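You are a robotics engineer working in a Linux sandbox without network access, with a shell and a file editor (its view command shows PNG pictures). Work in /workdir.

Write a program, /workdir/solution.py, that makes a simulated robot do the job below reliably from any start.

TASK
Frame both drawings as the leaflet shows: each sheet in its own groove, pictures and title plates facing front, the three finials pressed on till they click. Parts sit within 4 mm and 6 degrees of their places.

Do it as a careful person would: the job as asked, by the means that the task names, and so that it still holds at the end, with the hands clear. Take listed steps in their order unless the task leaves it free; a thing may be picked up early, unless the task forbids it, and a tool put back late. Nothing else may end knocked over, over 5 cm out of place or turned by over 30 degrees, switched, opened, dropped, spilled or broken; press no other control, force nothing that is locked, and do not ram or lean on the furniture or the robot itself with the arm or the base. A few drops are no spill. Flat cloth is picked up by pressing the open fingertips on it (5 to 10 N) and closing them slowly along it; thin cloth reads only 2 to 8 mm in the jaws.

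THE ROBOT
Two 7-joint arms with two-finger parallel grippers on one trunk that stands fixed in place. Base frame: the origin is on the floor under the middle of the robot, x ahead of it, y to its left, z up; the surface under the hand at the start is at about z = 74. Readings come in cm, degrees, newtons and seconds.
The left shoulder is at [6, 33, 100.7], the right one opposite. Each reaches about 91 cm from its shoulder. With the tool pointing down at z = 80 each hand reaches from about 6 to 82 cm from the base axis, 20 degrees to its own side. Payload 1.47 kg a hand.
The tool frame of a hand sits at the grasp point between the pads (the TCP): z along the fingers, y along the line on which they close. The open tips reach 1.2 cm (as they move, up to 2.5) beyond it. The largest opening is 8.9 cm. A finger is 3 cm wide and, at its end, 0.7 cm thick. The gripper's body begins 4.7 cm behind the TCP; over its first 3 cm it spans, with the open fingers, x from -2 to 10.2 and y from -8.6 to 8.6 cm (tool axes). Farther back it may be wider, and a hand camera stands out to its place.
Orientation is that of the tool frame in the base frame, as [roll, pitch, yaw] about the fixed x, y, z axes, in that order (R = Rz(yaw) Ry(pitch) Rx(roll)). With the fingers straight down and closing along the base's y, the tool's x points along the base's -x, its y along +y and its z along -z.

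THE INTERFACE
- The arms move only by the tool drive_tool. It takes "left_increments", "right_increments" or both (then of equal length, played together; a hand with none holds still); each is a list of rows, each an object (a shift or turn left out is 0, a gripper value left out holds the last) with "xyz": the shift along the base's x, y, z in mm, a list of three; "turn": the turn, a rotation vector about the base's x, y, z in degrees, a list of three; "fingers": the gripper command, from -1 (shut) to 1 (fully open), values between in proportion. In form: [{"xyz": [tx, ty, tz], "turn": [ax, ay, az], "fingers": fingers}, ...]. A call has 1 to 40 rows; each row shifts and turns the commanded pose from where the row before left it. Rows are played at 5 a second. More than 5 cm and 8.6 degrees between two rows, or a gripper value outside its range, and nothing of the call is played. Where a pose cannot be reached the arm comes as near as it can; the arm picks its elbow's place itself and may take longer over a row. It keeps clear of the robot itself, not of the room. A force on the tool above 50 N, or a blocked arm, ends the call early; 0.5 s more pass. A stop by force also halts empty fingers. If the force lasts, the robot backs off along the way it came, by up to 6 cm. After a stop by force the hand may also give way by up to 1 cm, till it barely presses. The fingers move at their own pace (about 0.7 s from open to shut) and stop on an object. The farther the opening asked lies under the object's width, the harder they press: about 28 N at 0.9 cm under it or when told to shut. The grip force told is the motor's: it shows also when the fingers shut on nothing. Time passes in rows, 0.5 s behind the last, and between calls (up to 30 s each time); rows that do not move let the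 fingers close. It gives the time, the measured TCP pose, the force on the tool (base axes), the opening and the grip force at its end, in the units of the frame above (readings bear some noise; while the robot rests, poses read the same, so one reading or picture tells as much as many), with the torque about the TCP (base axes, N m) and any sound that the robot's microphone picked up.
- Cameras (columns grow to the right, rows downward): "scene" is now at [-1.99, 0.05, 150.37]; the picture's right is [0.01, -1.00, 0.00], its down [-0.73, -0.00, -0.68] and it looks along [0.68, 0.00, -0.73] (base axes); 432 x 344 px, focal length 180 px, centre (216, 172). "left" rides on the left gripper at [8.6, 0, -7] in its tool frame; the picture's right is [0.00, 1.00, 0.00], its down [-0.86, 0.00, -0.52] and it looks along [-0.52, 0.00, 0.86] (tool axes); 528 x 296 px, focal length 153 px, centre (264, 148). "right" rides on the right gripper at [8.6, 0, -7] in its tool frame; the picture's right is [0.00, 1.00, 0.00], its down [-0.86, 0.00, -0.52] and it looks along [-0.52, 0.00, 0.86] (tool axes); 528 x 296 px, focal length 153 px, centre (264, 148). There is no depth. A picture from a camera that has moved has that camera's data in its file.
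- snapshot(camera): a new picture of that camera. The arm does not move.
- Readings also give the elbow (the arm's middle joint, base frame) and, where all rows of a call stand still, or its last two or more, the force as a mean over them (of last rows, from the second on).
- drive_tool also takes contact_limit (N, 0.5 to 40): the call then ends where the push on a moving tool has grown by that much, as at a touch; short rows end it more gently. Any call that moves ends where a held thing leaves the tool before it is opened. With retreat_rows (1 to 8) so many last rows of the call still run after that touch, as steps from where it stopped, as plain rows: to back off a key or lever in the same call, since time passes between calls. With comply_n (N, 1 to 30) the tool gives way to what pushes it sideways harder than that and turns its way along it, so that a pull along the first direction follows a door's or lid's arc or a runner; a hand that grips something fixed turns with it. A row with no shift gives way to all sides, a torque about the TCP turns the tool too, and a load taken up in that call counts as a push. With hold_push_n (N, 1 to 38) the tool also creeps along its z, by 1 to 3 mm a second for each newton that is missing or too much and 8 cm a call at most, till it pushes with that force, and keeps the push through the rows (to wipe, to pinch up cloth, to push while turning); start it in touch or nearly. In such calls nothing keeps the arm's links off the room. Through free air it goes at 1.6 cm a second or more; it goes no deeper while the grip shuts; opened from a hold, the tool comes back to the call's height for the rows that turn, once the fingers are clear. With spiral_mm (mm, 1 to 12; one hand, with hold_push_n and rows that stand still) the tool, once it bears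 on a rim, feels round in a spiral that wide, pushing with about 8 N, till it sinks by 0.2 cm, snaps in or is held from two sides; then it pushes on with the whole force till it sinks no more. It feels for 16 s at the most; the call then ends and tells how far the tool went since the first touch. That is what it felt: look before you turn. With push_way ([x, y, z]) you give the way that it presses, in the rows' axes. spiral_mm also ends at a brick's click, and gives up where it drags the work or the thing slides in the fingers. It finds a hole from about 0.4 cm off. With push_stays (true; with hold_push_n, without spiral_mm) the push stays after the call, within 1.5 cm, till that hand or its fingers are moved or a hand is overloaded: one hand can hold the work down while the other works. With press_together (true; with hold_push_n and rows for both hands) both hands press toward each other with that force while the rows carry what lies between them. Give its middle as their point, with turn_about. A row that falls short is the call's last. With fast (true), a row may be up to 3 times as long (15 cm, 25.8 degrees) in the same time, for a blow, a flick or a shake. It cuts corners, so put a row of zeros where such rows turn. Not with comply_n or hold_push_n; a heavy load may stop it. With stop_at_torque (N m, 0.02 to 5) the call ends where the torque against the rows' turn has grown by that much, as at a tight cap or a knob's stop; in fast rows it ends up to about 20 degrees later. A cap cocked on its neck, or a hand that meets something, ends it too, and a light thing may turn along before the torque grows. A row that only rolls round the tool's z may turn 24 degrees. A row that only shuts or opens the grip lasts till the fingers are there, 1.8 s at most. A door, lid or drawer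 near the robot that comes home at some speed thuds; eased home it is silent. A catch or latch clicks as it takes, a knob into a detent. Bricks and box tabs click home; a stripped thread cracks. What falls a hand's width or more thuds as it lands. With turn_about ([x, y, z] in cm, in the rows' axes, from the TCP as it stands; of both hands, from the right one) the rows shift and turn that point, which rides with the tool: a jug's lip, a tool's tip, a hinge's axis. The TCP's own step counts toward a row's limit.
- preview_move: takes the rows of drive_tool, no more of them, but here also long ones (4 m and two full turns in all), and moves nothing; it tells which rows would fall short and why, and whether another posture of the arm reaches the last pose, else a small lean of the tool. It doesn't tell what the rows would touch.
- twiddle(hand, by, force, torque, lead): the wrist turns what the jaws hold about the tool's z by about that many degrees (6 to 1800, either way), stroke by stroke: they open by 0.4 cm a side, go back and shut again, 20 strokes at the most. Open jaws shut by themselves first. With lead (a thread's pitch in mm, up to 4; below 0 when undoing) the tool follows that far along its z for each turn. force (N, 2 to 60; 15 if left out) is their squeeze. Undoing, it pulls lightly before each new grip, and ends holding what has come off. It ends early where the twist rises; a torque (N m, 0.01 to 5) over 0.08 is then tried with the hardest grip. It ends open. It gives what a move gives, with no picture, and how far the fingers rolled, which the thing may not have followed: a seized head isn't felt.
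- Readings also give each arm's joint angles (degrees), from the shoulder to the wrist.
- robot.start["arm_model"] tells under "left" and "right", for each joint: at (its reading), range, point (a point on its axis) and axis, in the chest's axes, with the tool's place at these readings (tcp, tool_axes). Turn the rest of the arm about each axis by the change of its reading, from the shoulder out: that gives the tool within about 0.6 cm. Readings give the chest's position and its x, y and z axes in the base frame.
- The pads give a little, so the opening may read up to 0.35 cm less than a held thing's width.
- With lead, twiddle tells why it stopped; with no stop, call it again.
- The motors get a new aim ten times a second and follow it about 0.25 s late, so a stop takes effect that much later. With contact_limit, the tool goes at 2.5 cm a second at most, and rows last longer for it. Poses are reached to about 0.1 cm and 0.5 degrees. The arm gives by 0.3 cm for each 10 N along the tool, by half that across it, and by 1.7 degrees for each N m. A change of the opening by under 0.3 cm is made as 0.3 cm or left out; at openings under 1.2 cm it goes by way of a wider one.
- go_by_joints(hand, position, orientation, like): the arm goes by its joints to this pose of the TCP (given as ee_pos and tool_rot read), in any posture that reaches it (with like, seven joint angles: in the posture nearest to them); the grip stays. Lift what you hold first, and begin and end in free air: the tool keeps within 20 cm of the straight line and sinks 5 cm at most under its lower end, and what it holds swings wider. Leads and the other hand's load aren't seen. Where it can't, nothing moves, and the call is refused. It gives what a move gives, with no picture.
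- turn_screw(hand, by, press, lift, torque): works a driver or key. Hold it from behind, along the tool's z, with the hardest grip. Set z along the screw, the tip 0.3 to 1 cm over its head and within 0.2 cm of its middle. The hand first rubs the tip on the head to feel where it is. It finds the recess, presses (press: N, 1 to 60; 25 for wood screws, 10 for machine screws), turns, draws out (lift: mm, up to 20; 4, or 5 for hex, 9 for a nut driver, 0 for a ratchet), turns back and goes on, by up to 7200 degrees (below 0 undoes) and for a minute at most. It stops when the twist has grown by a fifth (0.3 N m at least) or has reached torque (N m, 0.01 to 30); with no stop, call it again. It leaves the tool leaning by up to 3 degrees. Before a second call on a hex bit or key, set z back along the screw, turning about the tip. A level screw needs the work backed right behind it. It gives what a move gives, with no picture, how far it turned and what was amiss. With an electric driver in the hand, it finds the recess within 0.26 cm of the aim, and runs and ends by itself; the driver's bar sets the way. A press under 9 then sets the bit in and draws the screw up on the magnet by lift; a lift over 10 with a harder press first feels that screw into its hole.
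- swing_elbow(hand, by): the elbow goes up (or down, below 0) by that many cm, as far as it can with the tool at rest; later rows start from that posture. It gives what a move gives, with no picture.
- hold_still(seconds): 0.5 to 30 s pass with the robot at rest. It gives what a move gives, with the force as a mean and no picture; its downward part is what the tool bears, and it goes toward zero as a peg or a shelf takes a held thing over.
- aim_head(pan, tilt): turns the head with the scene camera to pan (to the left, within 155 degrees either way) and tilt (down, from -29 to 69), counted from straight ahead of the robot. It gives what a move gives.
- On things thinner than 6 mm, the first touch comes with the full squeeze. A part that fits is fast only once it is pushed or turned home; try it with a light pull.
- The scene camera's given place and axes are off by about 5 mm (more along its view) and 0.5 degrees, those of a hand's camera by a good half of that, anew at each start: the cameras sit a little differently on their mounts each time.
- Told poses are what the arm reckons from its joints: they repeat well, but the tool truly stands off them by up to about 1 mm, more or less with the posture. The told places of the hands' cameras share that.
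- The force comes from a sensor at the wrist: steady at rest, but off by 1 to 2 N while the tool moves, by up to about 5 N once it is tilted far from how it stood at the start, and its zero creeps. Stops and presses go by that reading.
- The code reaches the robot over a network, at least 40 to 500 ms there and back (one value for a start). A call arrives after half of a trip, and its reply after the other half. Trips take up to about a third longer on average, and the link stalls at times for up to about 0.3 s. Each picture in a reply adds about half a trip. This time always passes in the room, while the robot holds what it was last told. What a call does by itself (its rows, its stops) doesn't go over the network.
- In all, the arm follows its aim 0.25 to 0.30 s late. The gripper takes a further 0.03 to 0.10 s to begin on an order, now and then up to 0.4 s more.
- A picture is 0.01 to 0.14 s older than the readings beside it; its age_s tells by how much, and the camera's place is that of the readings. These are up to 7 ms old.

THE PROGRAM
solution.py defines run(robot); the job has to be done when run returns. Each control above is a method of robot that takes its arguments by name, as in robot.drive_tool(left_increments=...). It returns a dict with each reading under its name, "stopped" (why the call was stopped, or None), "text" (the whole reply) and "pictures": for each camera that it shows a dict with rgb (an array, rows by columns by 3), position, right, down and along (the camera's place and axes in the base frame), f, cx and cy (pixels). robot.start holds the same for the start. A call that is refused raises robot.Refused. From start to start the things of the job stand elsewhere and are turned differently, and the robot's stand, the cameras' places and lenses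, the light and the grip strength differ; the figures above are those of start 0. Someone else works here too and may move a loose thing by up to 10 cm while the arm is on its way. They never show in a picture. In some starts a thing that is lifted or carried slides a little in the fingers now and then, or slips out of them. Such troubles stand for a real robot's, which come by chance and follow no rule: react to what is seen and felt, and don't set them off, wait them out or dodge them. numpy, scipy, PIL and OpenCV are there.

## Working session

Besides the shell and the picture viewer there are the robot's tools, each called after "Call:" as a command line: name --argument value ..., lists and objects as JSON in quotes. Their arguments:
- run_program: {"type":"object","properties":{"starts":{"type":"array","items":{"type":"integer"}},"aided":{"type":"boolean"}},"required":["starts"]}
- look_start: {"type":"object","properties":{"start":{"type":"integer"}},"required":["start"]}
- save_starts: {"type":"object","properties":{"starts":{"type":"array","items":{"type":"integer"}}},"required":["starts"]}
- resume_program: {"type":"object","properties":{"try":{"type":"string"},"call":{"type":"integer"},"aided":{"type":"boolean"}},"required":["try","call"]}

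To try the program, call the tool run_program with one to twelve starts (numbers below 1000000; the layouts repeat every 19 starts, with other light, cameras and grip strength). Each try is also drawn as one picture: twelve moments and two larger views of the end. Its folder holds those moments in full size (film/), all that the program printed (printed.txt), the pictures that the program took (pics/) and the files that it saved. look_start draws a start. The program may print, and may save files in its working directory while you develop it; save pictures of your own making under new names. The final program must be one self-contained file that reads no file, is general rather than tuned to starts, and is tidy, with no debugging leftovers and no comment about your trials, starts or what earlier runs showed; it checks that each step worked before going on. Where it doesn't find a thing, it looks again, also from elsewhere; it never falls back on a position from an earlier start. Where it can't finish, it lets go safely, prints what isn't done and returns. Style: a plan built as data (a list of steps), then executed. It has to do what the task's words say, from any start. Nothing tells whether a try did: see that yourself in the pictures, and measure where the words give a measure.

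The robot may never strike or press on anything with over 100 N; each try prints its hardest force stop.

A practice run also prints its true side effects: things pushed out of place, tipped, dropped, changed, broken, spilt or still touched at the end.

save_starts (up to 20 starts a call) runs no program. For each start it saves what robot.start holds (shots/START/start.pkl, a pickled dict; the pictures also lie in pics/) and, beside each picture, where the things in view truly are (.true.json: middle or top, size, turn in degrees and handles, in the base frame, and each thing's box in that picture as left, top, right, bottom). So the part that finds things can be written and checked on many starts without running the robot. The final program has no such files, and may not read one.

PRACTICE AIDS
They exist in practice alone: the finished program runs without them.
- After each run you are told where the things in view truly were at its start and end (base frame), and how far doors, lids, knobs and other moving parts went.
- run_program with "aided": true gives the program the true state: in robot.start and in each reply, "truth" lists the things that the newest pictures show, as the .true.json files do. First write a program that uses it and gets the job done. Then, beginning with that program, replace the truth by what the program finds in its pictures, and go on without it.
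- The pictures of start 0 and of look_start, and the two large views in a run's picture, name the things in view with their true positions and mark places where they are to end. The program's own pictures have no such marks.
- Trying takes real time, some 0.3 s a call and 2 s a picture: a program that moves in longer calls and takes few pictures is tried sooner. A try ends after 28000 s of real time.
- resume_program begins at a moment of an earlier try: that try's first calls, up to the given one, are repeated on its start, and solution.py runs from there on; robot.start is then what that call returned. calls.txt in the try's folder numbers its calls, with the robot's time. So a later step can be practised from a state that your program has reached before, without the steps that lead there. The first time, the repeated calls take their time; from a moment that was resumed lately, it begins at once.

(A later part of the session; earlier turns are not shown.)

```bash
cd /workdir; cat src/a_base.py src/b_arm.py src/c_shapes.py
```

```text
"""Builds the standing double picture frame of the leaflet.

Lengths are in cm and angles in degrees; poses are 4 x 4 matrices in the base frame.
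"""
import contextlib
import functools
import itertools
from collections import namedtuple

import cv2
import numpy as np
from scipy import sparse
from scipy.sparse.csgraph import dijkstra
from scipy.spatial import ConvexHull
from scipy.spatial.transform import Rotation

# ---------------------------------------------------------------------------- poses

X, Y, Z = np.eye(3)
SAME = np.eye(4)


class Trouble(Exception):
    """Something did not go as planned; the step at hand may be tried again."""


class Slipped(Trouble):
    """The thing in the hand is gone."""


class Blocked(Trouble):
    """Trying again at once is no use; other steps may clear the way."""


def unit(v):
    v = np.asarray(v, float)
    return v / np.linalg.norm(v)


def pose(place=(0, 0, 0), axes=None):
    result = np.eye(4)
    result[:3, 3] = place
    if axes is not None:
        result[:3, :3] = axes
    return result


def shift(x=0.0, y=0.0, z=0.0):
    return pose((x, y, z))


def spin(axis, degrees):
    return pose(axes=Rotation.from_rotvec(unit(axis) * degrees, degrees=True).as_matrix())


def inverse(a):
    return pose(-a[:3, :3].T @ a[:3, 3], a[:3, :3].T)


def apply(a, points):
    return np.asarray(points, float) @ a[:3, :3].T + a[:3, 3]


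def moved(a, by):
    return pose(a[:3, 3] + by, a[:3, :3])


def at_height(a, z):
    return moved(a, Z * (z - a[2, 3]))


def levelled(a, z):
    """The pose that stands upright at a height, where and as turned as the given one."""
    return at_height(pose(a[:3, 3]) @ spin(Z, bearing(a[:3, 0])), z)


def twist(six):
    """The pose of a shift (three values) and a rotation vector in degrees (three more), or many such poses."""
    result = np.tile(SAME, np.shape(six)[:-1] + (1, 1))
    result[..., :3, 3] = six[..., :3]
    result[..., :3, :3] = Rotation.from_rotvec(six[..., 3:], degrees=True).as_matrix()
    return result


def untwist(a):
    return np.r_[a[:3, 3], Rotation.from_matrix(a[:3, :3]).as_rotvec(degrees=True)]


def between(a, b):
    """The shift and the turn, in base axes, that lead from pose a to pose b."""
    return b[:3, 3] - a[:3, 3], Rotation.from_matrix(b[:3, :3] @ a[:3, :3].T).as_rotvec(degrees=True)


def apart(a, b):
    return tuple(float(np.linalg.norm(part)) for part in between(a, b))


def blend(a, b, share):
    way, turn = between(a, b)
    return pose(a[:3, 3] + share * way, Rotation.from_rotvec(share * turn, degrees=True).as_matrix() @ a[:3, :3])


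def wrap(degrees):
    return (degrees + 180.0) % 360.0 - 180.0


def bearing(v):
    return float(np.degrees(np.arctan2(v[1], v[0])))


def heading(degrees):
    return np.array([np.cos(np.radians(degrees)), np.sin(np.radians(degrees)), 0.0])


def frame(place, z, x):
    """The pose at a place with this z axis and its x axis as near to x as can be."""
    z = unit(z)
    x = unit(x - z * np.dot(x, z))
    return pose(place, np.column_stack([x, np.cross(z, x), z]))


def pointing_down(place, camera_side, lean=0.0):
    """A tool pose with the camera toward a bearing and the fingers leaning that way too."""
    return frame(place, -Z, heading(camera_side)) @ spin(Y, lean)


# ---------------------------------------------------------------------------- arms

FULL_OPENING = 8.9
ROW_SHIFT, ROW_TURN, MOST_ROWS = 4.0, 8.0, 40
ARM_LENGTH, WRIST_BACK, WRIST_ASIDE = 63.6, 24.7, 7.6


def tip_reach(opening):
    """How far the fingertips stand beyond the TCP."""
    return float(np.interp(opening, [0, 1, 2, 3, 4, 6, 7.5, 8.9], [2.45, 2.52, 2.54, 2.5, 2.42, 2.13, 1.76, 1.24]))


class Chain:
    """The joints of one arm, to tell beforehand what it reaches."""

    def __init__(self, start, side):
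        model = start["arm_model"][side]
        chest = pose(start["chest position"], np.array(start["chest axes"]).T)
        self.rest = np.array(model["at"])
        self.low, self.high = (np.array(model["range"], float) + (2, -2)).T
        self.low[3] = 35.0
        self.points = apply(chest, model["point"])
        self.axes = np.array([unit(chest[:3, :3] @ axis) for axis in model["axis"]])
        axes = Rotation.from_matrix(np.array(model["tool_axes"]).T).as_matrix()
        self.tool = chest @ pose(model["tcp"], axes)

    def forward(self, joints):
        """The tool's pose, and a point and the direction of each joint's axis."""
        turns = Rotation.from_rotvec(self.axes * (joints - self.rest)[:, None], degrees=True).as_matrix()
        link, points, axes = np.eye(4), [], []
        for point, axis, turn in zip(self.points, self.axes, turns):
            points.append(apply(link, point))
            axes.append(link[:3, :3] @ axis)
            link = link @ pose(point - turn @ point, turn)
        return link @ self.tool, np.array(points), np.array(axes)

    def solve(self, goal, joints):
        """Joint angles near the given ones that reach the goal and come no nearer to their stops, or None."""
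        joints = np.array(joints, float)
        low, high = np.minimum(self.low, joints), np.maximum(self.high, joints)
        for _ in range(40):
            tool, points, axes = self.forward(joints)
            way, turn = between(tool, goal)
            if np.linalg.norm(way) < 0.05 and np.linalg.norm(turn) < 0.2:
                return joints
            slope = np.vstack([np.radians(np.cross(axes, tool[:3, 3] - points)).T, 0.3 * axes.T])
            for _ in range(2):
                step = slope.T @ np.linalg.solve(slope @ slope.T + 2e-4 * np.eye(6), np.r_[way, 0.3 * turn])
                slope[:, ((joints <= low) & (step < 0)) | ((joints >= high) & (step > 0))] = 0
            joints = np.clip(joints + step * min(1.0, 25.0 / max(np.abs(step).max(), 1.0)), low, high)
        return None

    def follow(self, path, joints, leap=40):
        """The joint angles at the end of a path, or None where the arm does not go along it smoothly."""
        most_roll, least_wrist = max(75, abs(joints[2]) + 10), min(4, joints[5] - 5)
        for goal in path:
            before, joints = joints, self.solve(goal, joints)
            if joints is None or np.abs(joints - before).max() > leap or abs(joints[2]) > most_roll or joints[5] < least_wrist:
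                return None
        return joints

    def within_reach(self, goal):
        """The goal, with the tool leaning outward as far as the arm needs that."""
        for _ in range(20):
            arm = apply(goal, -WRIST_BACK * Z) - self.points[0]
            along = arm @ goal[:3, 2]
            if np.hypot(along, np.sqrt(arm @ arm - along ** 2) - WRIST_ASIDE) < ARM_LENGTH:
                break
            goal = pose(goal[:3, 3], (spin(np.cross(arm, Z), 1.5) @ goal)[:3, :3])
        return goal


def strain(joints):
    """How awkward a posture is."""
    _, _, roll, elbow, twirl, wrist, last = np.abs(joints)
    excess = np.array([roll - 30, elbow - 138, 50 - elbow, (twirl - 50) / 2, 30 - joints[5], wrist - 135, (last - 150) / 3])
    return 0.4 * excess.clip(0).sum() + 0.03 * (excess[[1, 4, 6]].clip(0) ** 2).sum() + max(last - 166, 0)


def lean(tool):
    return float(np.degrees(np.arccos(np.clip(-tool[2, 2], -1, 1))))


def stations(start, *goals, pace=ROW_SHIFT, sweep=ROW_TURN):
    """Poses a row apart on straight lines through the goals."""
    path = []
    for goal in goals:
        way, turn = apart(start, goal)
        count = max(1, int(np.ceil(way / pace - 1e-3)), int(np.ceil(turn / sweep - 1e-3)))
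        path += [blend(start, goal, (i + 1) / count) for i in range(count)]
        start = goal
    return path


def rows_along(path):
    return [{"xyz": (10 * way).tolist(), "turn": turn.tolist()} for way, turn in map(between, path, path[1:])]


class Hand:
    """One arm with its gripper. It keeps count of the pose that it was last told."""

    def __init__(self, link, side):
        self.link, self.side = link, side
        self.sign = 1 if side == "left" else -1
        self.chain = Chain(link.robot.start, side)
        self.aim = self.pose
        self.park = pointing_down((34, 42 * self.sign, 110), 90 * self.sign)
        self.rest = self.chain.solve(self.park, (-18, -35, 0, 126, 0, 89, 72))

    def reading(self, name):
        return np.array(self.link.last[f"{self.side}_{name}"], float)

    @property
    def pose(self):
        return pose(self.reading("ee_pos"), Rotation.from_euler("xyz", self.reading("tool_rot"), degrees=True).as_matrix())

    @property
    def opening(self):
        return float(self.reading("opening"))

    @property
    def joints(self):
        return self.reading("joint angles")

    @property
    def force(self):
        return self.reading("contact_force")

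    def drive(self, rows, **options):
        reply = self.link.call("drive_tool", **{f"{self.side}_increments": rows}, **options)
        if reply["stopped"] and "left the tool" in reply["stopped"]:
            self.link.call("hold_still", seconds=1.0)
            self.aim = self.pose
            raise Slipped(f"the {self.side} hand lost what it held")
        return reply["stopped"]

    def move(self, *goals, pace=ROW_SHIFT, opening=None, rest=0, **options):
        """Goes through the goals on straight lines; tells whether something stopped it."""
        path = [self.aim] + stations(self.aim, *goals, pace=pace, sweep=min(5 * pace, ROW_TURN))
        path += [path[-1]] * rest
        for first in range(0, len(path) - 1, MOST_ROWS):
            part = path[first:first + MOST_ROWS + 1]
            rows = rows_along(part)
            if opening is not None:
                rows[0]["fingers"] = 2 * opening / FULL_OPENING - 1
            if self.drive(rows, **options):
                fine = [blend(a, b, share) for a, b in zip(part, part[1:]) for share in np.linspace(0, 1, 21)]
                self.aim = min(fine, key=lambda p: np.dot(apart(p, self.pose), (1.0, 0.05)))
                return True
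            self.aim = part[-1]
        return False

    def gets_along(self, path):
        """Whether the robot itself expects to keep to a path."""
        marks = [self.aim] + path[::-int(np.ceil(len(path) / MOST_ROWS))][::-1]
        return f"{self.side} hand would fall short" not in self.link.ask("preview_move", **{f"{self.side}_increments": rows_along(marks)})

    def corrected(self, goal):
        """The pose to tell the hand so that it comes to the goal, given by how much it misses its aim now."""
        return goal @ inverse(self.pose) @ self.aim

    def nudge(self, by, **options):
        return self.move(moved(self.aim, by), **options)

    def fingers(self, opening):
        self.drive([{"fingers": 2 * opening / FULL_OPENING - 1}])

    def swing(self, joints):
        goal = self.chain.forward(np.array(joints, float))[0]
        self.link.call("go_by_joints", hand=self.side, position=goal[:3, 3].tolist(), like=list(map(float, joints)),
                       orientation=Rotation.from_matrix(goal[:3, :3]).as_euler("xyz", degrees=True).tolist())
        self.aim = goal

    def swing_home(self):
        """Goes to the park by the joints, which sets the posture anew. A twisted arm unwinds stretched out."""
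        try:
            self.swing(self.rest)
        except Trouble:
            for joints in np.linspace(self.joints, self.rest, 3):
                self.swing((joints[0], 18, joints[2], 68, 0, 94, joints[6]))
            self.swing(self.rest)


class Link:
    """The robot with its last readings and the sounds heard since they were last asked for."""

    def __init__(self, robot):
        self.robot, self.last, self.sounds = robot, robot.start, []

    def ask(self, name, **arguments):
        try:
            return getattr(self.robot, name)(**arguments)
        except self.robot.Refused as refusal:
            raise Trouble(f"{name} was refused: {refusal}") from refusal

    def call(self, name, **arguments):
        self.last = self.ask(name, **arguments)
        if self.last.get("heard"):
            self.sounds.append(str(self.last["heard"]))
        return self.last

    def heard(self, sound):
        sounds, self.sounds = self.sounds, []
        return any(sound in one for one in sounds)


# ---------------------------------------------------------------------------- shapes

Placed = namedtuple("Placed", "shape pose")


class Solid:
    """A convex lump. Each edge is a row of its two ends and the normals of its two faces."""

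    def __init__(self, corners):
        self.corners = np.array(corners, float)
        hull = ConvexHull(self.corners)
        normals = hull.equations[:, :3]
        self.planes = np.unique(hull.equations.round(5), axis=0)
        self.low, self.high = self.corners.min(axis=0), self.corners.max(axis=0)
        self.edges = np.array([[*self.corners[np.delete(hull.simplices[face], k)], normals[face], normals[other]]
                               for face, others in enumerate(hull.neighbors) for k, other in enumerate(others)
                               if face < other and normals[face] @ normals[other] < 0.9999])

    def distance(self, points):
        """Roughly how far points lie outside; below zero inside."""
        return (points @ self.planes[:, :3].T + self.planes[:, 3]).max(axis=-1)

    def hides(self, eye, points):
        """Which points lie behind or inside it, seen from the eye."""
        at_eye = self.planes[:, :3] @ eye + self.planes[:, 3] + 0.02
        at_point = points @ self.planes[:, :3].T + self.planes[:, 3] + 0.02
        with np.errstate(divide="ignore", invalid="ignore"):
            crossing = at_eye / (at_eye - at_point)
        enters = np.where(at_point < at_eye, crossing, 0.0).max(axis=1)
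        leaves = np.where(at_point > at_eye, crossing, 1.0).min(axis=1)
        return (enters < leaves) & ~((at_eye > 0) & (at_point > 0)).any(axis=1)


def corners(xs, ys, zs):
    return np.array(list(itertools.product(xs, ys, zs)), float)


def box(width, depth, bottom, top, x=0.0, y=0.0):
    return Solid(corners((x - width / 2, x + width / 2), (y - depth / 2, y + depth / 2), (bottom, top)))


def circle(x, y, z, radius, count=12):
    return np.array([(x, y, z) + radius * heading(360 * i / count) for i in range(count)])


def oblong(x, y, z, width, depth):
    return np.array([(x + i * width / 2, y + j * depth / 2, z) for i, j in ((-1, -1), (1, -1), (1, 1), (-1, 1))])


def turned(*rings):
    """A round solid about z, from rings given as (height, radius)."""
    return Solid(np.vstack([circle(0, 0, z, radius, 16) for z, radius in rings]))


class Shape:
    """Solids, each with the name of its colour, and the rims of the holes in their top faces."""

    def __init__(self, *pieces, holes=()):
        self.colours, self.solids = zip(*pieces)
        rims = [[a, b, Z, Z] for hole in holes for a, b in zip(hole, np.roll(hole, 1, axis=0))]
        self.edges = np.vstack([solid.edges for solid in self.solids] + [np.reshape(rims, (-1, 4, 3))])
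        self.corners = np.vstack([solid.corners for solid in self.solids])
        self.low, self.high = self.corners.min(axis=0), self.corners.max(axis=0)
        self.middle = (self.low + self.high) / 2
        self.radius = np.linalg.norm(self.high - self.low) / 2
        self.flat = (self.high - self.low).min() < 0.5

    def distance(self, points):
        return np.min([solid.distance(points) for solid in self.solids], axis=0)

    def bulk(self):
        """For tests of clearance: sixteen corners of each solid, and the directions of all faces."""
        lumps = [solid if len(solid.corners) <= 16 else Solid(corners(*zip(solid.low, solid.high))) for solid in self.solids]
        normals = np.vstack([solid.planes[:, :3] for solid in lumps])
        normals = np.unique((normals * np.sign(normals @ (1, 0.01, 0.1))[:, None]).round(3), axis=0)
        return np.array([np.resize(solid.corners, (16, 3)) for solid in lumps]), normals

    def filling(self):
        """Points spread through the solids that have the shape's main colour."""
        points = np.random.default_rng(0).uniform(self.low, self.high, (600, 3))
        main = [solid.distance(points) for colour, solid in zip(self.colours, self.solids) if colour == self.colours[0]]
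        return points[np.min(main, axis=0) < 0][:80]

    def halo(self):
        """Points a little outside its outline as seen from the front."""
        points = np.random.default_rng(0).uniform(self.low - 1.2, self.high + 1.2, (1200, 3)) * (1, 0, 1)
        return points[abs(self.distance(points) - 0.8) < 0.4][:50]


TABLE, TABLE_FRONT, TABLE_BACK, TABLE_SIDE, SAFE_SIDE = 74.0, 23.0, 85.0, 66.0, 58.5
POST_PITCH, POST_LINE, POST_HEIGHT, PIN_HEIGHT = 12.2, 1.4, 13.6, 2.1
SHEET_WIDTH, SHEET_HEIGHT, SHEET_THICKNESS, GROOVE_PITCH = 10.8, 13.5, 0.3, 0.62
PLATE_LINE, RAIL_THICKNESS = -3.17, 1.2

# Each shape has its origin where it bears on what carries it; its front is its -y side.
PLINTH = Shape(("walnut", box(29.0, 9.2, -2.25, 0)),
               holes=[oblong(i * POST_PITCH, POST_LINE, 0, 1.3, 1.9) for i in (-1, 0, 1)]
               + [oblong(i * POST_PITCH / 2, PLATE_LINE, 0, 5.8, 0.45) for i in (-1, 1)])
POST = Shape(("walnut", box(2.2, 3.0, 0, POST_HEIGHT)), ("walnut", box(1.2, 1.8, -1.5, 0)),
             ("beech", turned((POST_HEIGHT, 0.4), (POST_HEIGHT + PIN_HEIGHT, 0.4))))
RAIL = Shape(("walnut", box(27.2, 3.2, 0, RAIL_THICKNESS)),
             holes=[circle(i * POST_PITCH, 0, RAIL_THICKNESS, 0.5) for i in (-1, 0, 1)])
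FINIAL = Shape(("gold", turned((0, 0.84), (1.15, 0.84))),
               ("gold", turned((1.36, 0.55), (1.69, 0.84), (2.14, 0.95), (2.59, 0.84), (3.0, 0.4))))
LEAFLET = Shape(("paper", box(48, 0.5, 0, 32)))
TUFT = Shape(("cloth", box(3, 3, -1, 1)))


def sheet(colour):
    return Shape((colour, box(SHEET_WIDTH, SHEET_THICKNESS, 0, SHEET_HEIGHT)))


def window_mount(border=1.5):
    inner = SHEET_WIDTH - 2 * border
    sides = [box(border, SHEET_THICKNESS, 0, SHEET_HEIGHT, x=i * (SHEET_WIDTH - border) / 2) for i in (-1, 1)]
    bars = [box(inner, SHEET_THICKNESS, z, z + border) for z in (0, SHEET_HEIGHT - border)]
    return Shape(*[("green", solid) for solid in sides + bars])


def title_plate(colour):
    return Shape((colour, box(5.6, 0.3, -1.0, 1.8)))


SHEET_SLOTS = {"drawing": -10.5, "mount": -6.0, "pane": -1.5, "backing": 3.0}


def rack(sign):
    slots = [oblong(x, 6 * sign, 0, 0.4, 11.0) for x in SHEET_SLOTS.values()]
    return Shape(("beech", box(27.7, 24.9, -1.65, 0)), holes=slots)


@functools.cache
def gripper(opening):
    """The fingers, their links, the body and the camera, in the tool's frame."""
    half, tip = opening / 2, tip_reach(opening)
    solids = []
    for side in (-1, 1):
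        solids += [Solid(corners((-1.5, 1.5), (side * half, side * (half + 0.7)), (tip - 3.7, tip))),
                   Solid(corners((-1.5, 1.5), (side * half, side * (half + 1.35)), (tip - 3.7, tip - 1.3))),
                   Solid(np.vstack([corners((-1.5, 1.5), (side * half, side * (half + 2.0)), (tip - 3.5,)),
                                    corners((-1.5, 1.5), (side * 0.3, side * (half / 2 + 5.9)), (-4.7, -6.0))]))]
    solids += [Solid(np.vstack([corners((-2.3, 2.3), (-4.5, 4.5), (-4.7,)), corners((-3.3, 3.3), (-5.2, 5.2), (-7, -14))])),
               box(2.5, 3.8, -14, -8.5, x=-4.25), box(3.0, 3.0, -10, -6.4, x=9.6), box(8.0, 3.0, -12, -9, x=6)]
    return Shape(*[("black", solid) for solid in solids])


@functools.cache
def limb(length):
    return Shape(("white", turned((-4, 6.0), (length + 4, 6.0))))


def limbs(chain, joints):
    """The upper arm, the forearm and the wrist as placed shapes."""
    tool, points, _ = chain.forward(joints)
    ends = [points[0], points[3], points[4], apply(tool, -19 * Z)]
    return [Placed(limb(round(np.linalg.norm(b - a))), frame(a, b - a, X + Y + Z / 7)) for a, b in zip(ends, ends[1:])]


def screened(eye, points, things):
    """Which points lie behind these placed shapes, seen from the eye."""
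    rays = points - eye
    rays /= np.linalg.norm(rays, axis=1, keepdims=True)
    result = np.zeros(len(points), bool)
    for shape, at in things:
        to_middle = apply(at, shape.middle) - eye
        near = np.flatnonzero(to_middle @ to_middle - (rays @ to_middle) ** 2 < shape.radius ** 2)
        if len(near):
            back = inverse(at)
            local_eye, local = apply(back, eye), apply(back, points[near])
            for colour, solid in zip(shape.colours, shape.solids):
                if colour != "glass" and solid.distance(local_eye) > 0:
                    result[near] |= solid.hides(local_eye, local)
    return result


class Obstacles:
    """Placed shapes, each solid taken as the box around it."""

    def __init__(self, things):
        self.frames = np.array([at @ pose((s.low + s.high) / 2) for shape, at in things for s in shape.solids])
        self.halves = np.array([(s.high - s.low) / 2 for shape, _ in things for s in shape.solids])

    def gap(self, shape, at, most=4.0):
        """How far a shape at this pose keeps from all of them; below zero where it overlaps one."""
        local = inverse(at) @ self.frames
        outside = np.abs(np.einsum("mji,mj->mi", local[:, :3, :3], shape.middle - local[:, :3, 3])) - self.halves
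        near = np.linalg.norm(outside.clip(0), axis=1) < shape.radius + most
        if not near.any():
            return most
        lumps, normals = shape.bulk
        sides, middles = local[near, :3, :3].transpose(0, 2, 1), local[near, :3, 3]
        crossed = np.cross(sides[:, :, None], np.eye(3)).reshape(-1, 9, 3) + 1e-6
        axes = np.concatenate([sides, crossed, np.broadcast_to(normals, (len(sides),) + normals.shape)], axis=1)
        axes = axes / np.linalg.norm(axes, axis=2, keepdims=True)
        extent = (np.abs(axes @ sides.transpose(0, 2, 1)) * self.halves[near, None]).sum(axis=2)
        spans = (lumps @ axes.reshape(-1, 3).T - np.einsum("maj,mj->ma", axes, middles).ravel())
        apartness = np.maximum(spans.min(axis=1), -spans.max(axis=1)).reshape(-1, *extent.shape) - extent
        return min(most, float(apartness.max(axis=2).min()))


class Body:
    """A thing of the job. Its place is kept relative to what carries it: another body, a hand or nothing."""

    def __init__(self, name, shape, place=None, carrier=None):
        self.name, self.shape, self.place, self.carrier = name, shape, place, carrier
        self.shunned = []

    @property
    def known(self):
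        return self.place is not None and getattr(self.carrier, "known", True)

    @property
    def pose(self):
        return self.place if self.carrier is None else self.carrier.pose @ self.place

    @property
    def middle(self):
        return apply(self.pose, self.shape.middle)

    @property
    def placed(self):
        return Placed(self.shape, self.pose)

    def failures(self, hand, tool):
        """The cost of a tool pose that has been tried on it in vain."""
        return 15 * sum(one is hand and np.dot(apart(tool, bad), (1, 0.1)) < 1.2 for one, bad in self.shunned)

    def put(self, at, carrier=None):
        self.place, self.carrier = at if carrier is None else inverse(carrier.pose) @ at, carrier
```

```bash
cd /workdir; cat src/d_sight.py src/e_hunt.py
```

```text
# ---------------------------------------------------------------------------- fitting edges to pictures

Probes = namedtuple("Probes", "points pixels normals lengths peaks weights")
Fit = namedtuple("Fit", "pose length support share matches")

# A material's ranges of warmth and of greenness, and how much its lightness and warmth count as greenness.
# The faint ones hardly differ from the table.
Colour = namedtuple("Colour", "warmth greenness by_lightness by_warmth faint", defaults=[0.0, 0.0, False])
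COLOURS = {"walnut": Colour((0.15, 1.0), (-0.4, -0.025), 0.06), "board": Colour((0.45, 0.8), (-0.12, -0.025), 0.06),
           "beech": Colour((0.15, 1.0), (-0.2, 0.3)), "gold": Colour((0.22, 2.5), (0.11, 0.7), 0.05),
           "green": Colour((-0.4, 0.31), (0.065, 0.4), -0.025), "cream": Colour((0.08, 0.25), (-0.015, 0.025), 0.0, -0.12),
           "cloth": Colour((-3.0, -0.35), (-0.5, 0.5)), "silver": Colour((-0.2, 0.14), (-0.04, 0.04), faint=True),
           "blue": Colour((-0.2, 0.14), (-0.045, -0.006), -0.015, -0.12, True),
           "glass": Colour((-0.2, 0.9), (0.012, 0.07), 0.0, -0.12, True)}


class Camera:
    """What has been learnt of a camera: how it truly sits on its mount, and its colour cast."""

    def __init__(self, name):
        self.name, self.offset, self.white = name, np.eye(4), None


class View:
    """One picture, with the robot's own parts as they stood in it."""

    def __init__(self, camera, picture, screens):
        self.camera, self.screens = camera, screens
        self.rgb = picture["rgb"].astype(np.float32)
        axes = np.column_stack([picture[key] for key in ("right", "down", "along")])
        self.told = pose(picture["position"], Rotation.from_matrix(axes).as_matrix())
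        self.focal, self.centre = picture["f"], np.array([picture["cx"], picture["cy"]])
        self.size = np.array(self.rgb.shape[1::-1])

    @property
    def pose(self):
        return self.told @ self.camera.offset

    def project(self, points, at=None):
        """Pixels and depths of points in the base frame."""
        local = apply(inverse(self.pose if at is None else at), points)
        depth = np.maximum(local[..., 2], 0.5)
        return self.centre + self.focal * local[..., :2] / depth[..., None], local[..., 2]

    def shows(self, pixels, depth, margin=2):
        return (depth > 1.0) & ((pixels > margin) & (pixels < self.size - margin)).all(axis=-1)

    def sample(self, image, pixels):
        where = (pixels - 0.5).astype(np.float32).reshape(len(pixels), -1, 2)
        values = cv2.remap(image, where, None, cv2.INTER_CUBIC, borderMode=cv2.BORDER_REPLICATE)
        return values.reshape(pixels.shape[:-1] + image.shape[2:])

    def hidden(self, points, things):
        """Which points are screened by the robot or by these placed shapes."""
        return screened(self.pose[:3, 3], points, list(things) + self.screens)

    def table(self):
        """The colours that it shows at points spread over the table."""
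        points = corners(np.arange(26, 80, 2), np.arange(-44, 45, 2), [TABLE])
        pixels, depth = self.project(points)
        pixels = pixels[self.shows(pixels, depth) & ~self.hidden(points, [])]
        return 1 + (self.sample(self.rgb, pixels).clip(0) if len(pixels) > 10 else self.rgb.reshape(-1, 3))

    def beyond(self):
        """A mask of the pixels that look past the working part of the table."""
        pixels = np.stack(np.meshgrid(*map(np.arange, self.size)), axis=-1)
        rays = np.dstack([(pixels - self.centre) / self.focal, np.ones(pixels.shape[:2])]) @ self.pose[:3, :3].T
        x = self.pose[0, 3] + rays[..., 0] * (TABLE - self.pose[2, 3]) / np.minimum(rays[..., 2], -1e-3)
        return (x > TABLE_BACK) | (x < TABLE_FRONT - 3)

    def balance(self):
        """Learns the camera's colour cast from the grey of the table."""
        self.camera.white = np.median(self.table / self.table.mean(axis=1, keepdims=True), axis=0)

    def tints(self):
        """For each pixel its lightness, warmth (red against blue) and greenness, as logarithms against the table."""
        smooth = cv2.GaussianBlur(self.rgb, (0, 0), 0.6) / self.camera.white
        red, green, blue = cv2.split(np.log(smooth + 8).astype(np.float32))
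        grey = np.log(np.percentile(self.table.mean(axis=1), 65) + 8)
        return (red + green + blue) / 3 - grey, red - blue, green - (red + blue) / 2

    def likeness(self, colour):
        """For each pixel, from 0 to 1, how well it has the colour."""
        lightness, warmth, greenness = self.tints
        colour, result = COLOURS[colour], 1.0
        greenness = greenness + colour.by_lightness * lightness + colour.by_warmth * warmth
        if colour.faint:
            greenness = cv2.GaussianBlur(greenness, (0, 0), 1.0)
        for tint, (low, high), soft in zip((warmth, greenness), colour, (0.06, 0.008 if colour.faint else 0.015)):
            result = result * np.clip(np.minimum(tint - low, high - tint) / soft + 0.5, 0, 1)
        return result

    def gleam(self, things):
        """For each pixel, from 0 to 1, how well it stands out: it is lighter than the table around, or wood is behind it."""
        lightness = np.uint8(np.clip(128 + 100 * self.tints[0], 0, 255))
        around = cv2.medianBlur(np.where(self.cover(things + self.screens), np.uint8(128), lightness), 51)
        return np.maximum(np.clip((lightness - (around + 6.0)) / 8, 0, 1), self.cover(things, ("walnut", "beech"), -2))

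    def cover(self, things, colours=None, rim=1):
        """A mask of the pixels that the solids of these colours take up, with a rim added or taken off."""
        mask = np.zeros(self.rgb.shape[:2], np.uint8)
        for shape, at in things:
            for colour, solid in zip(shape.colours, shape.solids):
                pixels, depth = self.project(apply(at, solid.corners))
                if (colours is None or colour in colours) and depth.max() > 1 and depth.min() > -3:
                    cv2.fillConvexPoly(mask, cv2.convexHull((pixels - 0.5).round().astype(np.int32)), 1)
        return (cv2.dilate if rim > 0 else cv2.erode)(mask, np.ones((2 * abs(rim) + 1,) * 2)) > 0

    def slope(self, points, normals, about, at=None):
        """Pixels by which edge points move along their normals for each cm and degree of a twist of frame `about`."""
        at = self.pose if at is None else at
        local = apply(inverse(at), points)
        tilt = -(normals * local[:, :2]).sum(axis=1) / local[:, 2]
        way = (np.column_stack([normals, tilt]) * self.focal / local[:, 2:]) @ at[:3, :3].T
        return np.hstack([way @ about[:3, :3], np.radians(np.cross(points - about[:3, 3], way)) @ about[:3, :3]])

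    def probe(self, things, others, reach):
        """Cuts the visible edges of placed shapes into short pieces and finds the colour steps across each."""
        edges = np.vstack([np.concatenate([apply(at, shape.edges[:, :2]), shape.edges[:, 2:] @ at[:3, :3].T], axis=1)
                           for shape, at in things])
        facing = np.einsum("nkj,nj->nk", edges[:, 2:], self.pose[:3, 3] - edges[:, 0]) > 0
        bend = (edges[:, 2] * edges[:, 3]).sum(axis=1)
        rounded = (bend > 0.6) & (bend < 0.99995)
        ends = edges[np.where(rounded, facing.sum(axis=1) == 1, facing.any(axis=1)), :2]
        pixels, depth = self.project(ends)
        spans = np.minimum(np.linalg.norm(pixels[:, 1] - pixels[:, 0], axis=1), 400)
        counts = np.where((depth.max(axis=1) > 1) & (spans > 0.5), np.ceil(spans / 7), 0).astype(int)
        edge = np.repeat(np.arange(len(ends)), counts)
        piece = np.arange(len(edge)) - np.repeat(np.cumsum(counts) - counts, counts)
        shares = (piece[:, None] + np.linspace(0.1, 0.9, 5)) / counts[edge, None]
        points = ends[edge, :1] + shares[..., None] * (ends[edge, 1:] - ends[edge, :1])
        pixels, depth = self.project(points)
        keep = self.shows(pixels, depth).all(axis=1)
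        keep[keep] = ~self.hidden(points[keep, ::2].reshape(-1, 3), things + others).reshape(-1, 3).any(axis=1)
        if not keep.any():
            return None
        points, pixels = points[keep, 2], pixels[keep]
        along = pixels[:, -1] - pixels[:, 0]
        lengths = np.linalg.norm(along, axis=1) + 1e-6
        normals = along[:, ::-1] * (-1, 1) / lengths[:, None]
        offsets = np.arange(-reach - 1.5, reach + 1.6, 0.5)
        profile = self.sample(self.rgb, pixels[:, None] + offsets[:, None, None] * normals[:, None, None]).mean(axis=2)
        step = np.linalg.norm(profile[:, 2:] - profile[:, :-2], axis=2)
        before, here, after = step[:, :-2], step[:, 1:-1], step[:, 2:]
        strength = np.where((here > before) & (here >= after), here, 0)
        places = offsets[2:-2] + 0.25 * (after - before) / np.maximum(2 * here - before - after, 1e-3)
        best = np.argsort(-strength, axis=1)[:, :4]
        strength = np.take_along_axis(strength, best, axis=1)
        weights = strength ** 2 / (strength ** 2 + 6.0 ** 2) * np.sqrt(strength / (strength[:, :1] + 1e-6))
        return Probes(points, pixels[:, 2], normals, np.minimum(lengths / 5.6, 1.5),
                      np.take_along_axis(places, best, axis=1), weights)


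def agreement(offsets, peaks, weights, blur):
    """How well each probe, moved by its offset, meets each of its colour steps."""
    return weights * np.exp(-0.5 * ((offsets[..., None] - peaks) / blur) ** 2)


def settle(slope, peaks, weights, lengths, start, prior, blurs):
    """Moves the unknowns (in units of their spread) till the probes lie on the steps nearest to them."""
    x, rows = start, np.arange(len(peaks))
    for blur in blurs:
        met = agreement(slope @ x, peaks, weights, blur)
        nearest = met.argmax(axis=1)
        weight = lengths * met[rows, nearest] / max(blur, 0.7) ** 2
        x = np.linalg.solve((slope.T * weight) @ slope + np.eye(len(x)), slope.T @ (weight * peaks[rows, nearest]) - prior)
    return x


def fit_edges(pieces, start, spread, views, others, about=None, focus=np.inf):
    """The pose near `start` at which the edges of the pieces (shapes placed in its frame) match the views.

    `spread` holds the likely error along and about each axis of the frame `about`; edges count
    less where they are farther from it than `focus`.
    """
    about = start if about is None else about
    spread, total, random = np.array(spread, float), np.zeros(6), np.random.default_rng(0)
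    extent = max(np.linalg.norm(apply(start @ at, shape.middle) - about[:3, 3]) + shape.radius for shape, at in pieces)
    doubt = spread[:3].max() + np.radians(spread[3:].max()) * extent / 2
    for stage in range(3):
        at = about @ twist(total * spread) @ inverse(about) @ start
        things = [Placed(shape, at @ local) for shape, local in pieces]
        found = []
        for view in views:
            scale = view.focal / max(np.linalg.norm(view.pose[:3, 3] - about[:3, 3]), 8.0)
            probes = view.probe(things, others, np.clip(2.5 * doubt * scale, 3, 24) if stage == 0 else 3)
            if probes is not None:
                nearness = 1 / (1 + (np.linalg.norm(probes.points - about[:3, 3], axis=1) / focus) ** 4)
                found.append((view, probes._replace(lengths=probes.lengths * nearness)))
        if not found:
            return Fit(start, 0.0, 0.0, 0.0, [])
        slope = np.vstack([view.slope(p.points, p.normals, about) for view, p in found]) * spread
        peaks, weights, lengths = (np.concatenate([getattr(p, key) for _, p in found]) for key in ("peaks", "weights", "lengths"))
        starts = [np.zeros(6)]
        if stage == 0:
            tries = random.normal(size=(1500, 6))
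            blur = np.clip(0.4 * np.median(np.linalg.norm(slope, axis=1)), 0.8, 3.0)
            scores = agreement(tries @ slope.T, peaks, weights, blur).max(axis=2) @ lengths
            starts += list(tries[np.argsort(-scores)[:12]])
        blurs = (blur, blur, 0.7 * blur + 0.2, 1.0, 0.8, 0.8) if stage == 0 else (1.0, 0.8, 0.6, 0.6)
        ends = [settle(slope, peaks, weights, lengths, x, total, blurs) for x in starts]
        step = max(ends, key=lambda x: agreement(slope @ x, peaks, weights, 0.7).max(axis=1) @ lengths - 0.3 * x @ x)
        total = total + step
    matches, support = [], 0.0
    for view, p in found:
        met = agreement(view.slope(p.points, p.normals, about) * spread @ step, p.peaks, p.weights, 0.7)
        offsets = p.peaks[np.arange(len(met)), met.argmax(axis=1)]
        weight = met.max(axis=1) * p.lengths
        matches.append((view, apply(inverse(at), p.points), p.pixels + offsets[:, None] * p.normals, p.normals, weight))
        support += weight.sum()
    return Fit(about @ twist(total * spread) @ inverse(about) @ start, lengths.sum(), support, support / lengths.sum(), matches)


MOUNT_DOUBT = np.array([0.3, 0.3, 0.4, 0.35, 0.35, 0.35])
ARM_DOUBT = np.array([0.05, 0.05, 0.05, 0.08, 0.08, 0.08])
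ON_TABLE = np.array([1.0, 1.0, 0.02, 0.02, 0.02, 2.0])


def calibrate(camera, sightings):
    """Finds how a camera sits on its mount, and returns the corrected poses of the things that it saw.

    A sighting is a thing's pose, the spread of that pose and its matches in some views.
    """
    views = list({id(match[0]): match[0] for _, _, matches in sightings for match in matches}.values())
    spreads = np.array([MOUNT_DOUBT] + [ARM_DOUBT] * len(views) + [spread for _, spread, _ in sightings])
    x = np.zeros_like(spreads)
    for blur in (6.0, 2.0, 1.0, 0.6, 0.5, 0.5):
        changes = [twist(six) for six in x * spreads]
        system, pull = np.eye(x.size), -x.ravel()
        for thing, (at, _, matches) in enumerate(sightings, 1 + len(views)):
            at = at @ changes[thing]
            for view, local, pixels, normals, weight in matches:
                shot = 1 + views.index(view)
                eye = view.told @ changes[0] @ changes[shot]
                points = apply(at, local)
                miss = ((pixels - view.project(points, eye)[0]) * normals).sum(axis=1)
                slope = np.zeros((len(points),) + x.shape)
                slope[:, 0] = slope[:, shot] = -view.slope(points, normals, eye, eye)
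                slope[:, thing] = view.slope(points, normals, at, eye)
                slope = (slope * spreads).reshape(len(points), -1)
                weighted = slope.T * (weight / (1 + (miss / blur) ** 2) / 0.6 ** 2)
                system += weighted @ slope
                pull += weighted @ miss
        x += np.linalg.solve(system, pull).reshape(x.shape)
    camera.offset = twist(x[0] * spreads[0])
    return [at @ twist(six) for (at, _, _), six in zip(sightings, (x * spreads)[1 + len(views):])]


# ---------------------------------------------------------------------------- searching by colour

KINDRED = {"walnut": ("walnut", "board"), "board": ("walnut", "board"), "silver": ("glass", "blue", "cream")}


class Evidence:
    """What some views say for (up to 1) and against (down to -1) a thing of one colour being at a point.
    Silver mirrors its surroundings, so it counts only where it gleams, and little speaks against it."""

    def __init__(self, views, colour, others):
        self.views, self.others, self.maps, self.mirrors = views, others, [], colour == "silver"
        for view in views:
            like = view.likeness(colour)
            screened = view.cover([thing for thing in others if thing.shape.colours[0] not in ("beech", "glass")])
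            verdict = np.where(screened, like * (colour != "glass"), 2 * like - 1)
            if self.mirrors:
                verdict = 1.15 * like * view.gleam(others) - 0.15
            verdict[view.cover(others, ("paper", *KINDRED.get(colour, [colour]))) | view.cover(view.screens)] = 0
            verdict[view.beyond & COLOURS[colour].faint] = 0
            self.maps.append(verdict.astype(np.float32))

    def at(self, points):
        total, count = np.zeros(points.shape[:-1]), 0.3
        for view, verdict in zip(self.views, self.maps):
            pixels, depth = view.project(points)
            columns, rows = np.moveaxis(np.clip(pixels, 0, view.size - 1).astype(int), -1, 0)
            said = np.where(view.shows(pixels, depth, 0), verdict[rows, columns], 0)
            total, count = total + said, count + np.abs(said)
        return total / np.maximum(count, 0.6 * min(len(self.views), 4))

    def on(self, points, poses):
        """The mean verdict on the points of a shape at each of many poses."""
        return self.at(points @ poses[:, :3, :3].transpose(0, 2, 1) + poses[:, None, :3, 3]).mean(axis=1)

    def of(self, shape, poses):
        """The verdict on a shape at each of many poses. A flat one also has to end where its colour ends."""
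        return self.on(shape.filling, poses) - (0.5 * self.on(shape.halo, poses) if shape.flat else 0)

    def overlap(self, thing):
        """From 0 to 1, how well a placed shape's outline and the patch of its colour around it agree."""
        hits, faults = 0.0, 0.1
        for view, verdict in zip(self.views, self.maps):
            scale = view.focal / max(view.project(apply(thing.pose, thing.shape.middle))[1], 5.0)
            inner, edge, near = (view.cover([thing], thing.shape.colours[:1], rim) for rim in (0, 1, 2 + int(1.2 * scale)))
            hits += verdict[inner].clip(0).sum() / scale ** 2
            faults += (verdict[near & ~edge].clip(0).sum() - verdict[inner].clip(None, 0).sum()) / scale ** 2
        return np.interp(hits / (hits + faults), (0, 1), (0.4 * self.mirrors, 1))

    def known_edges(self):
        return {view: view.probe(self.others, [], 1) for view in self.views}

    def borrowed(self, fit):
        """How much of a fit's support comes from edges that belong to the other things."""
        total = 0.0
        for view, _, pixels, normals, weight in fit.matches:
            known = self.known_edges[view]
            if known is not None:
                steps = pixels[:, None] - known.pixels
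                same = (np.abs((steps * known.normals).sum(axis=2)) < 1.5) & (np.linalg.norm(steps, axis=2) < 5)
                total += weight @ (same & (np.abs(normals @ known.normals.T) > 0.97)).any(axis=1)
        return total

    def improve(self, shape, start, spread):
        """A pose near `start` with a better verdict; `spread` is along and about the base's axes."""
        random, best = np.random.default_rng(0), start
        for scale in (1.0, 0.8, 0.6, 0.4, 0.3):
            steps = random.normal(size=(80, 6)) * spread * scale
            steps[0] = 0
            about = pose(apply(best, shape.middle))
            tries = about @ twist(steps) @ inverse(about) @ best
            best = about @ twist(steps[np.argsort(-self.of(shape, tries))[:6]].mean(axis=0)) @ inverse(about) @ best
        return best

    def sweep(self, shape, rests, spots, count, yaws=range(0, 360, 12)):
        """The best few poses of a shape that rests in one of these ways on one of these spots."""
        poses = []
        for rest in rests:
            lowest = apply(rest, shape.corners - shape.middle)[:, 2].min()
            middles = spots - lowest * Z
            verdicts = self.at(middles[:, None] + shape.radius / 6 * np.vstack([np.eye(3)[:2], -np.eye(3)[:2]])).mean(axis=1)
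            middles = middles[np.argsort(-verdicts + 1e-3 * np.random.default_rng(0).random(len(spots)))[:600]]
            for yaw in yaws:
                some = np.repeat([spin(Z, yaw) @ rest @ pose(-shape.middle)], len(middles), axis=0)
                some[:, :3, 3] += middles
                poses.append(some)
        return self.choose(shape, np.concatenate(poses), count)

    def scatter(self, shape, spots, count):
        """The best few of many poses, turned at random, that pass through places of the shape's colour over these spots."""
        random = np.random.default_rng(0)
        places = (spots[:, None] + np.arange(0.3, 20, 1.2)[:, None] * Z).reshape(-1, 3)
        places = places[np.argsort(-self.at(places) + 0.1 * random.random(len(places)))[:400]]
        poses = twist(np.c_[random.choice(places, 8000), Rotation.random(8000, random_state=0).as_rotvec(degrees=True)])
        return self.choose(shape, poses @ twist(np.c_[-random.choice(shape.filling, 8000), np.zeros((8000, 3))]), count)

    def choose(self, shape, poses, count):
        """The best few of these poses that differ from each other."""
        poses = poses[np.argsort(-self.of(shape, poses))[:3000]]
        found = []
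        while len(poses) and len(found) < count:
            found.append(poses[0])
            far = np.linalg.norm(poses[:, :3, 3] - poses[0, :3, 3], axis=1) > shape.radius / 2
            poses = poses[far | (np.einsum("nij,ij->n", poses[:, :3, :3], poses[0, :3, :3]) < 2.4)]
        return found
```

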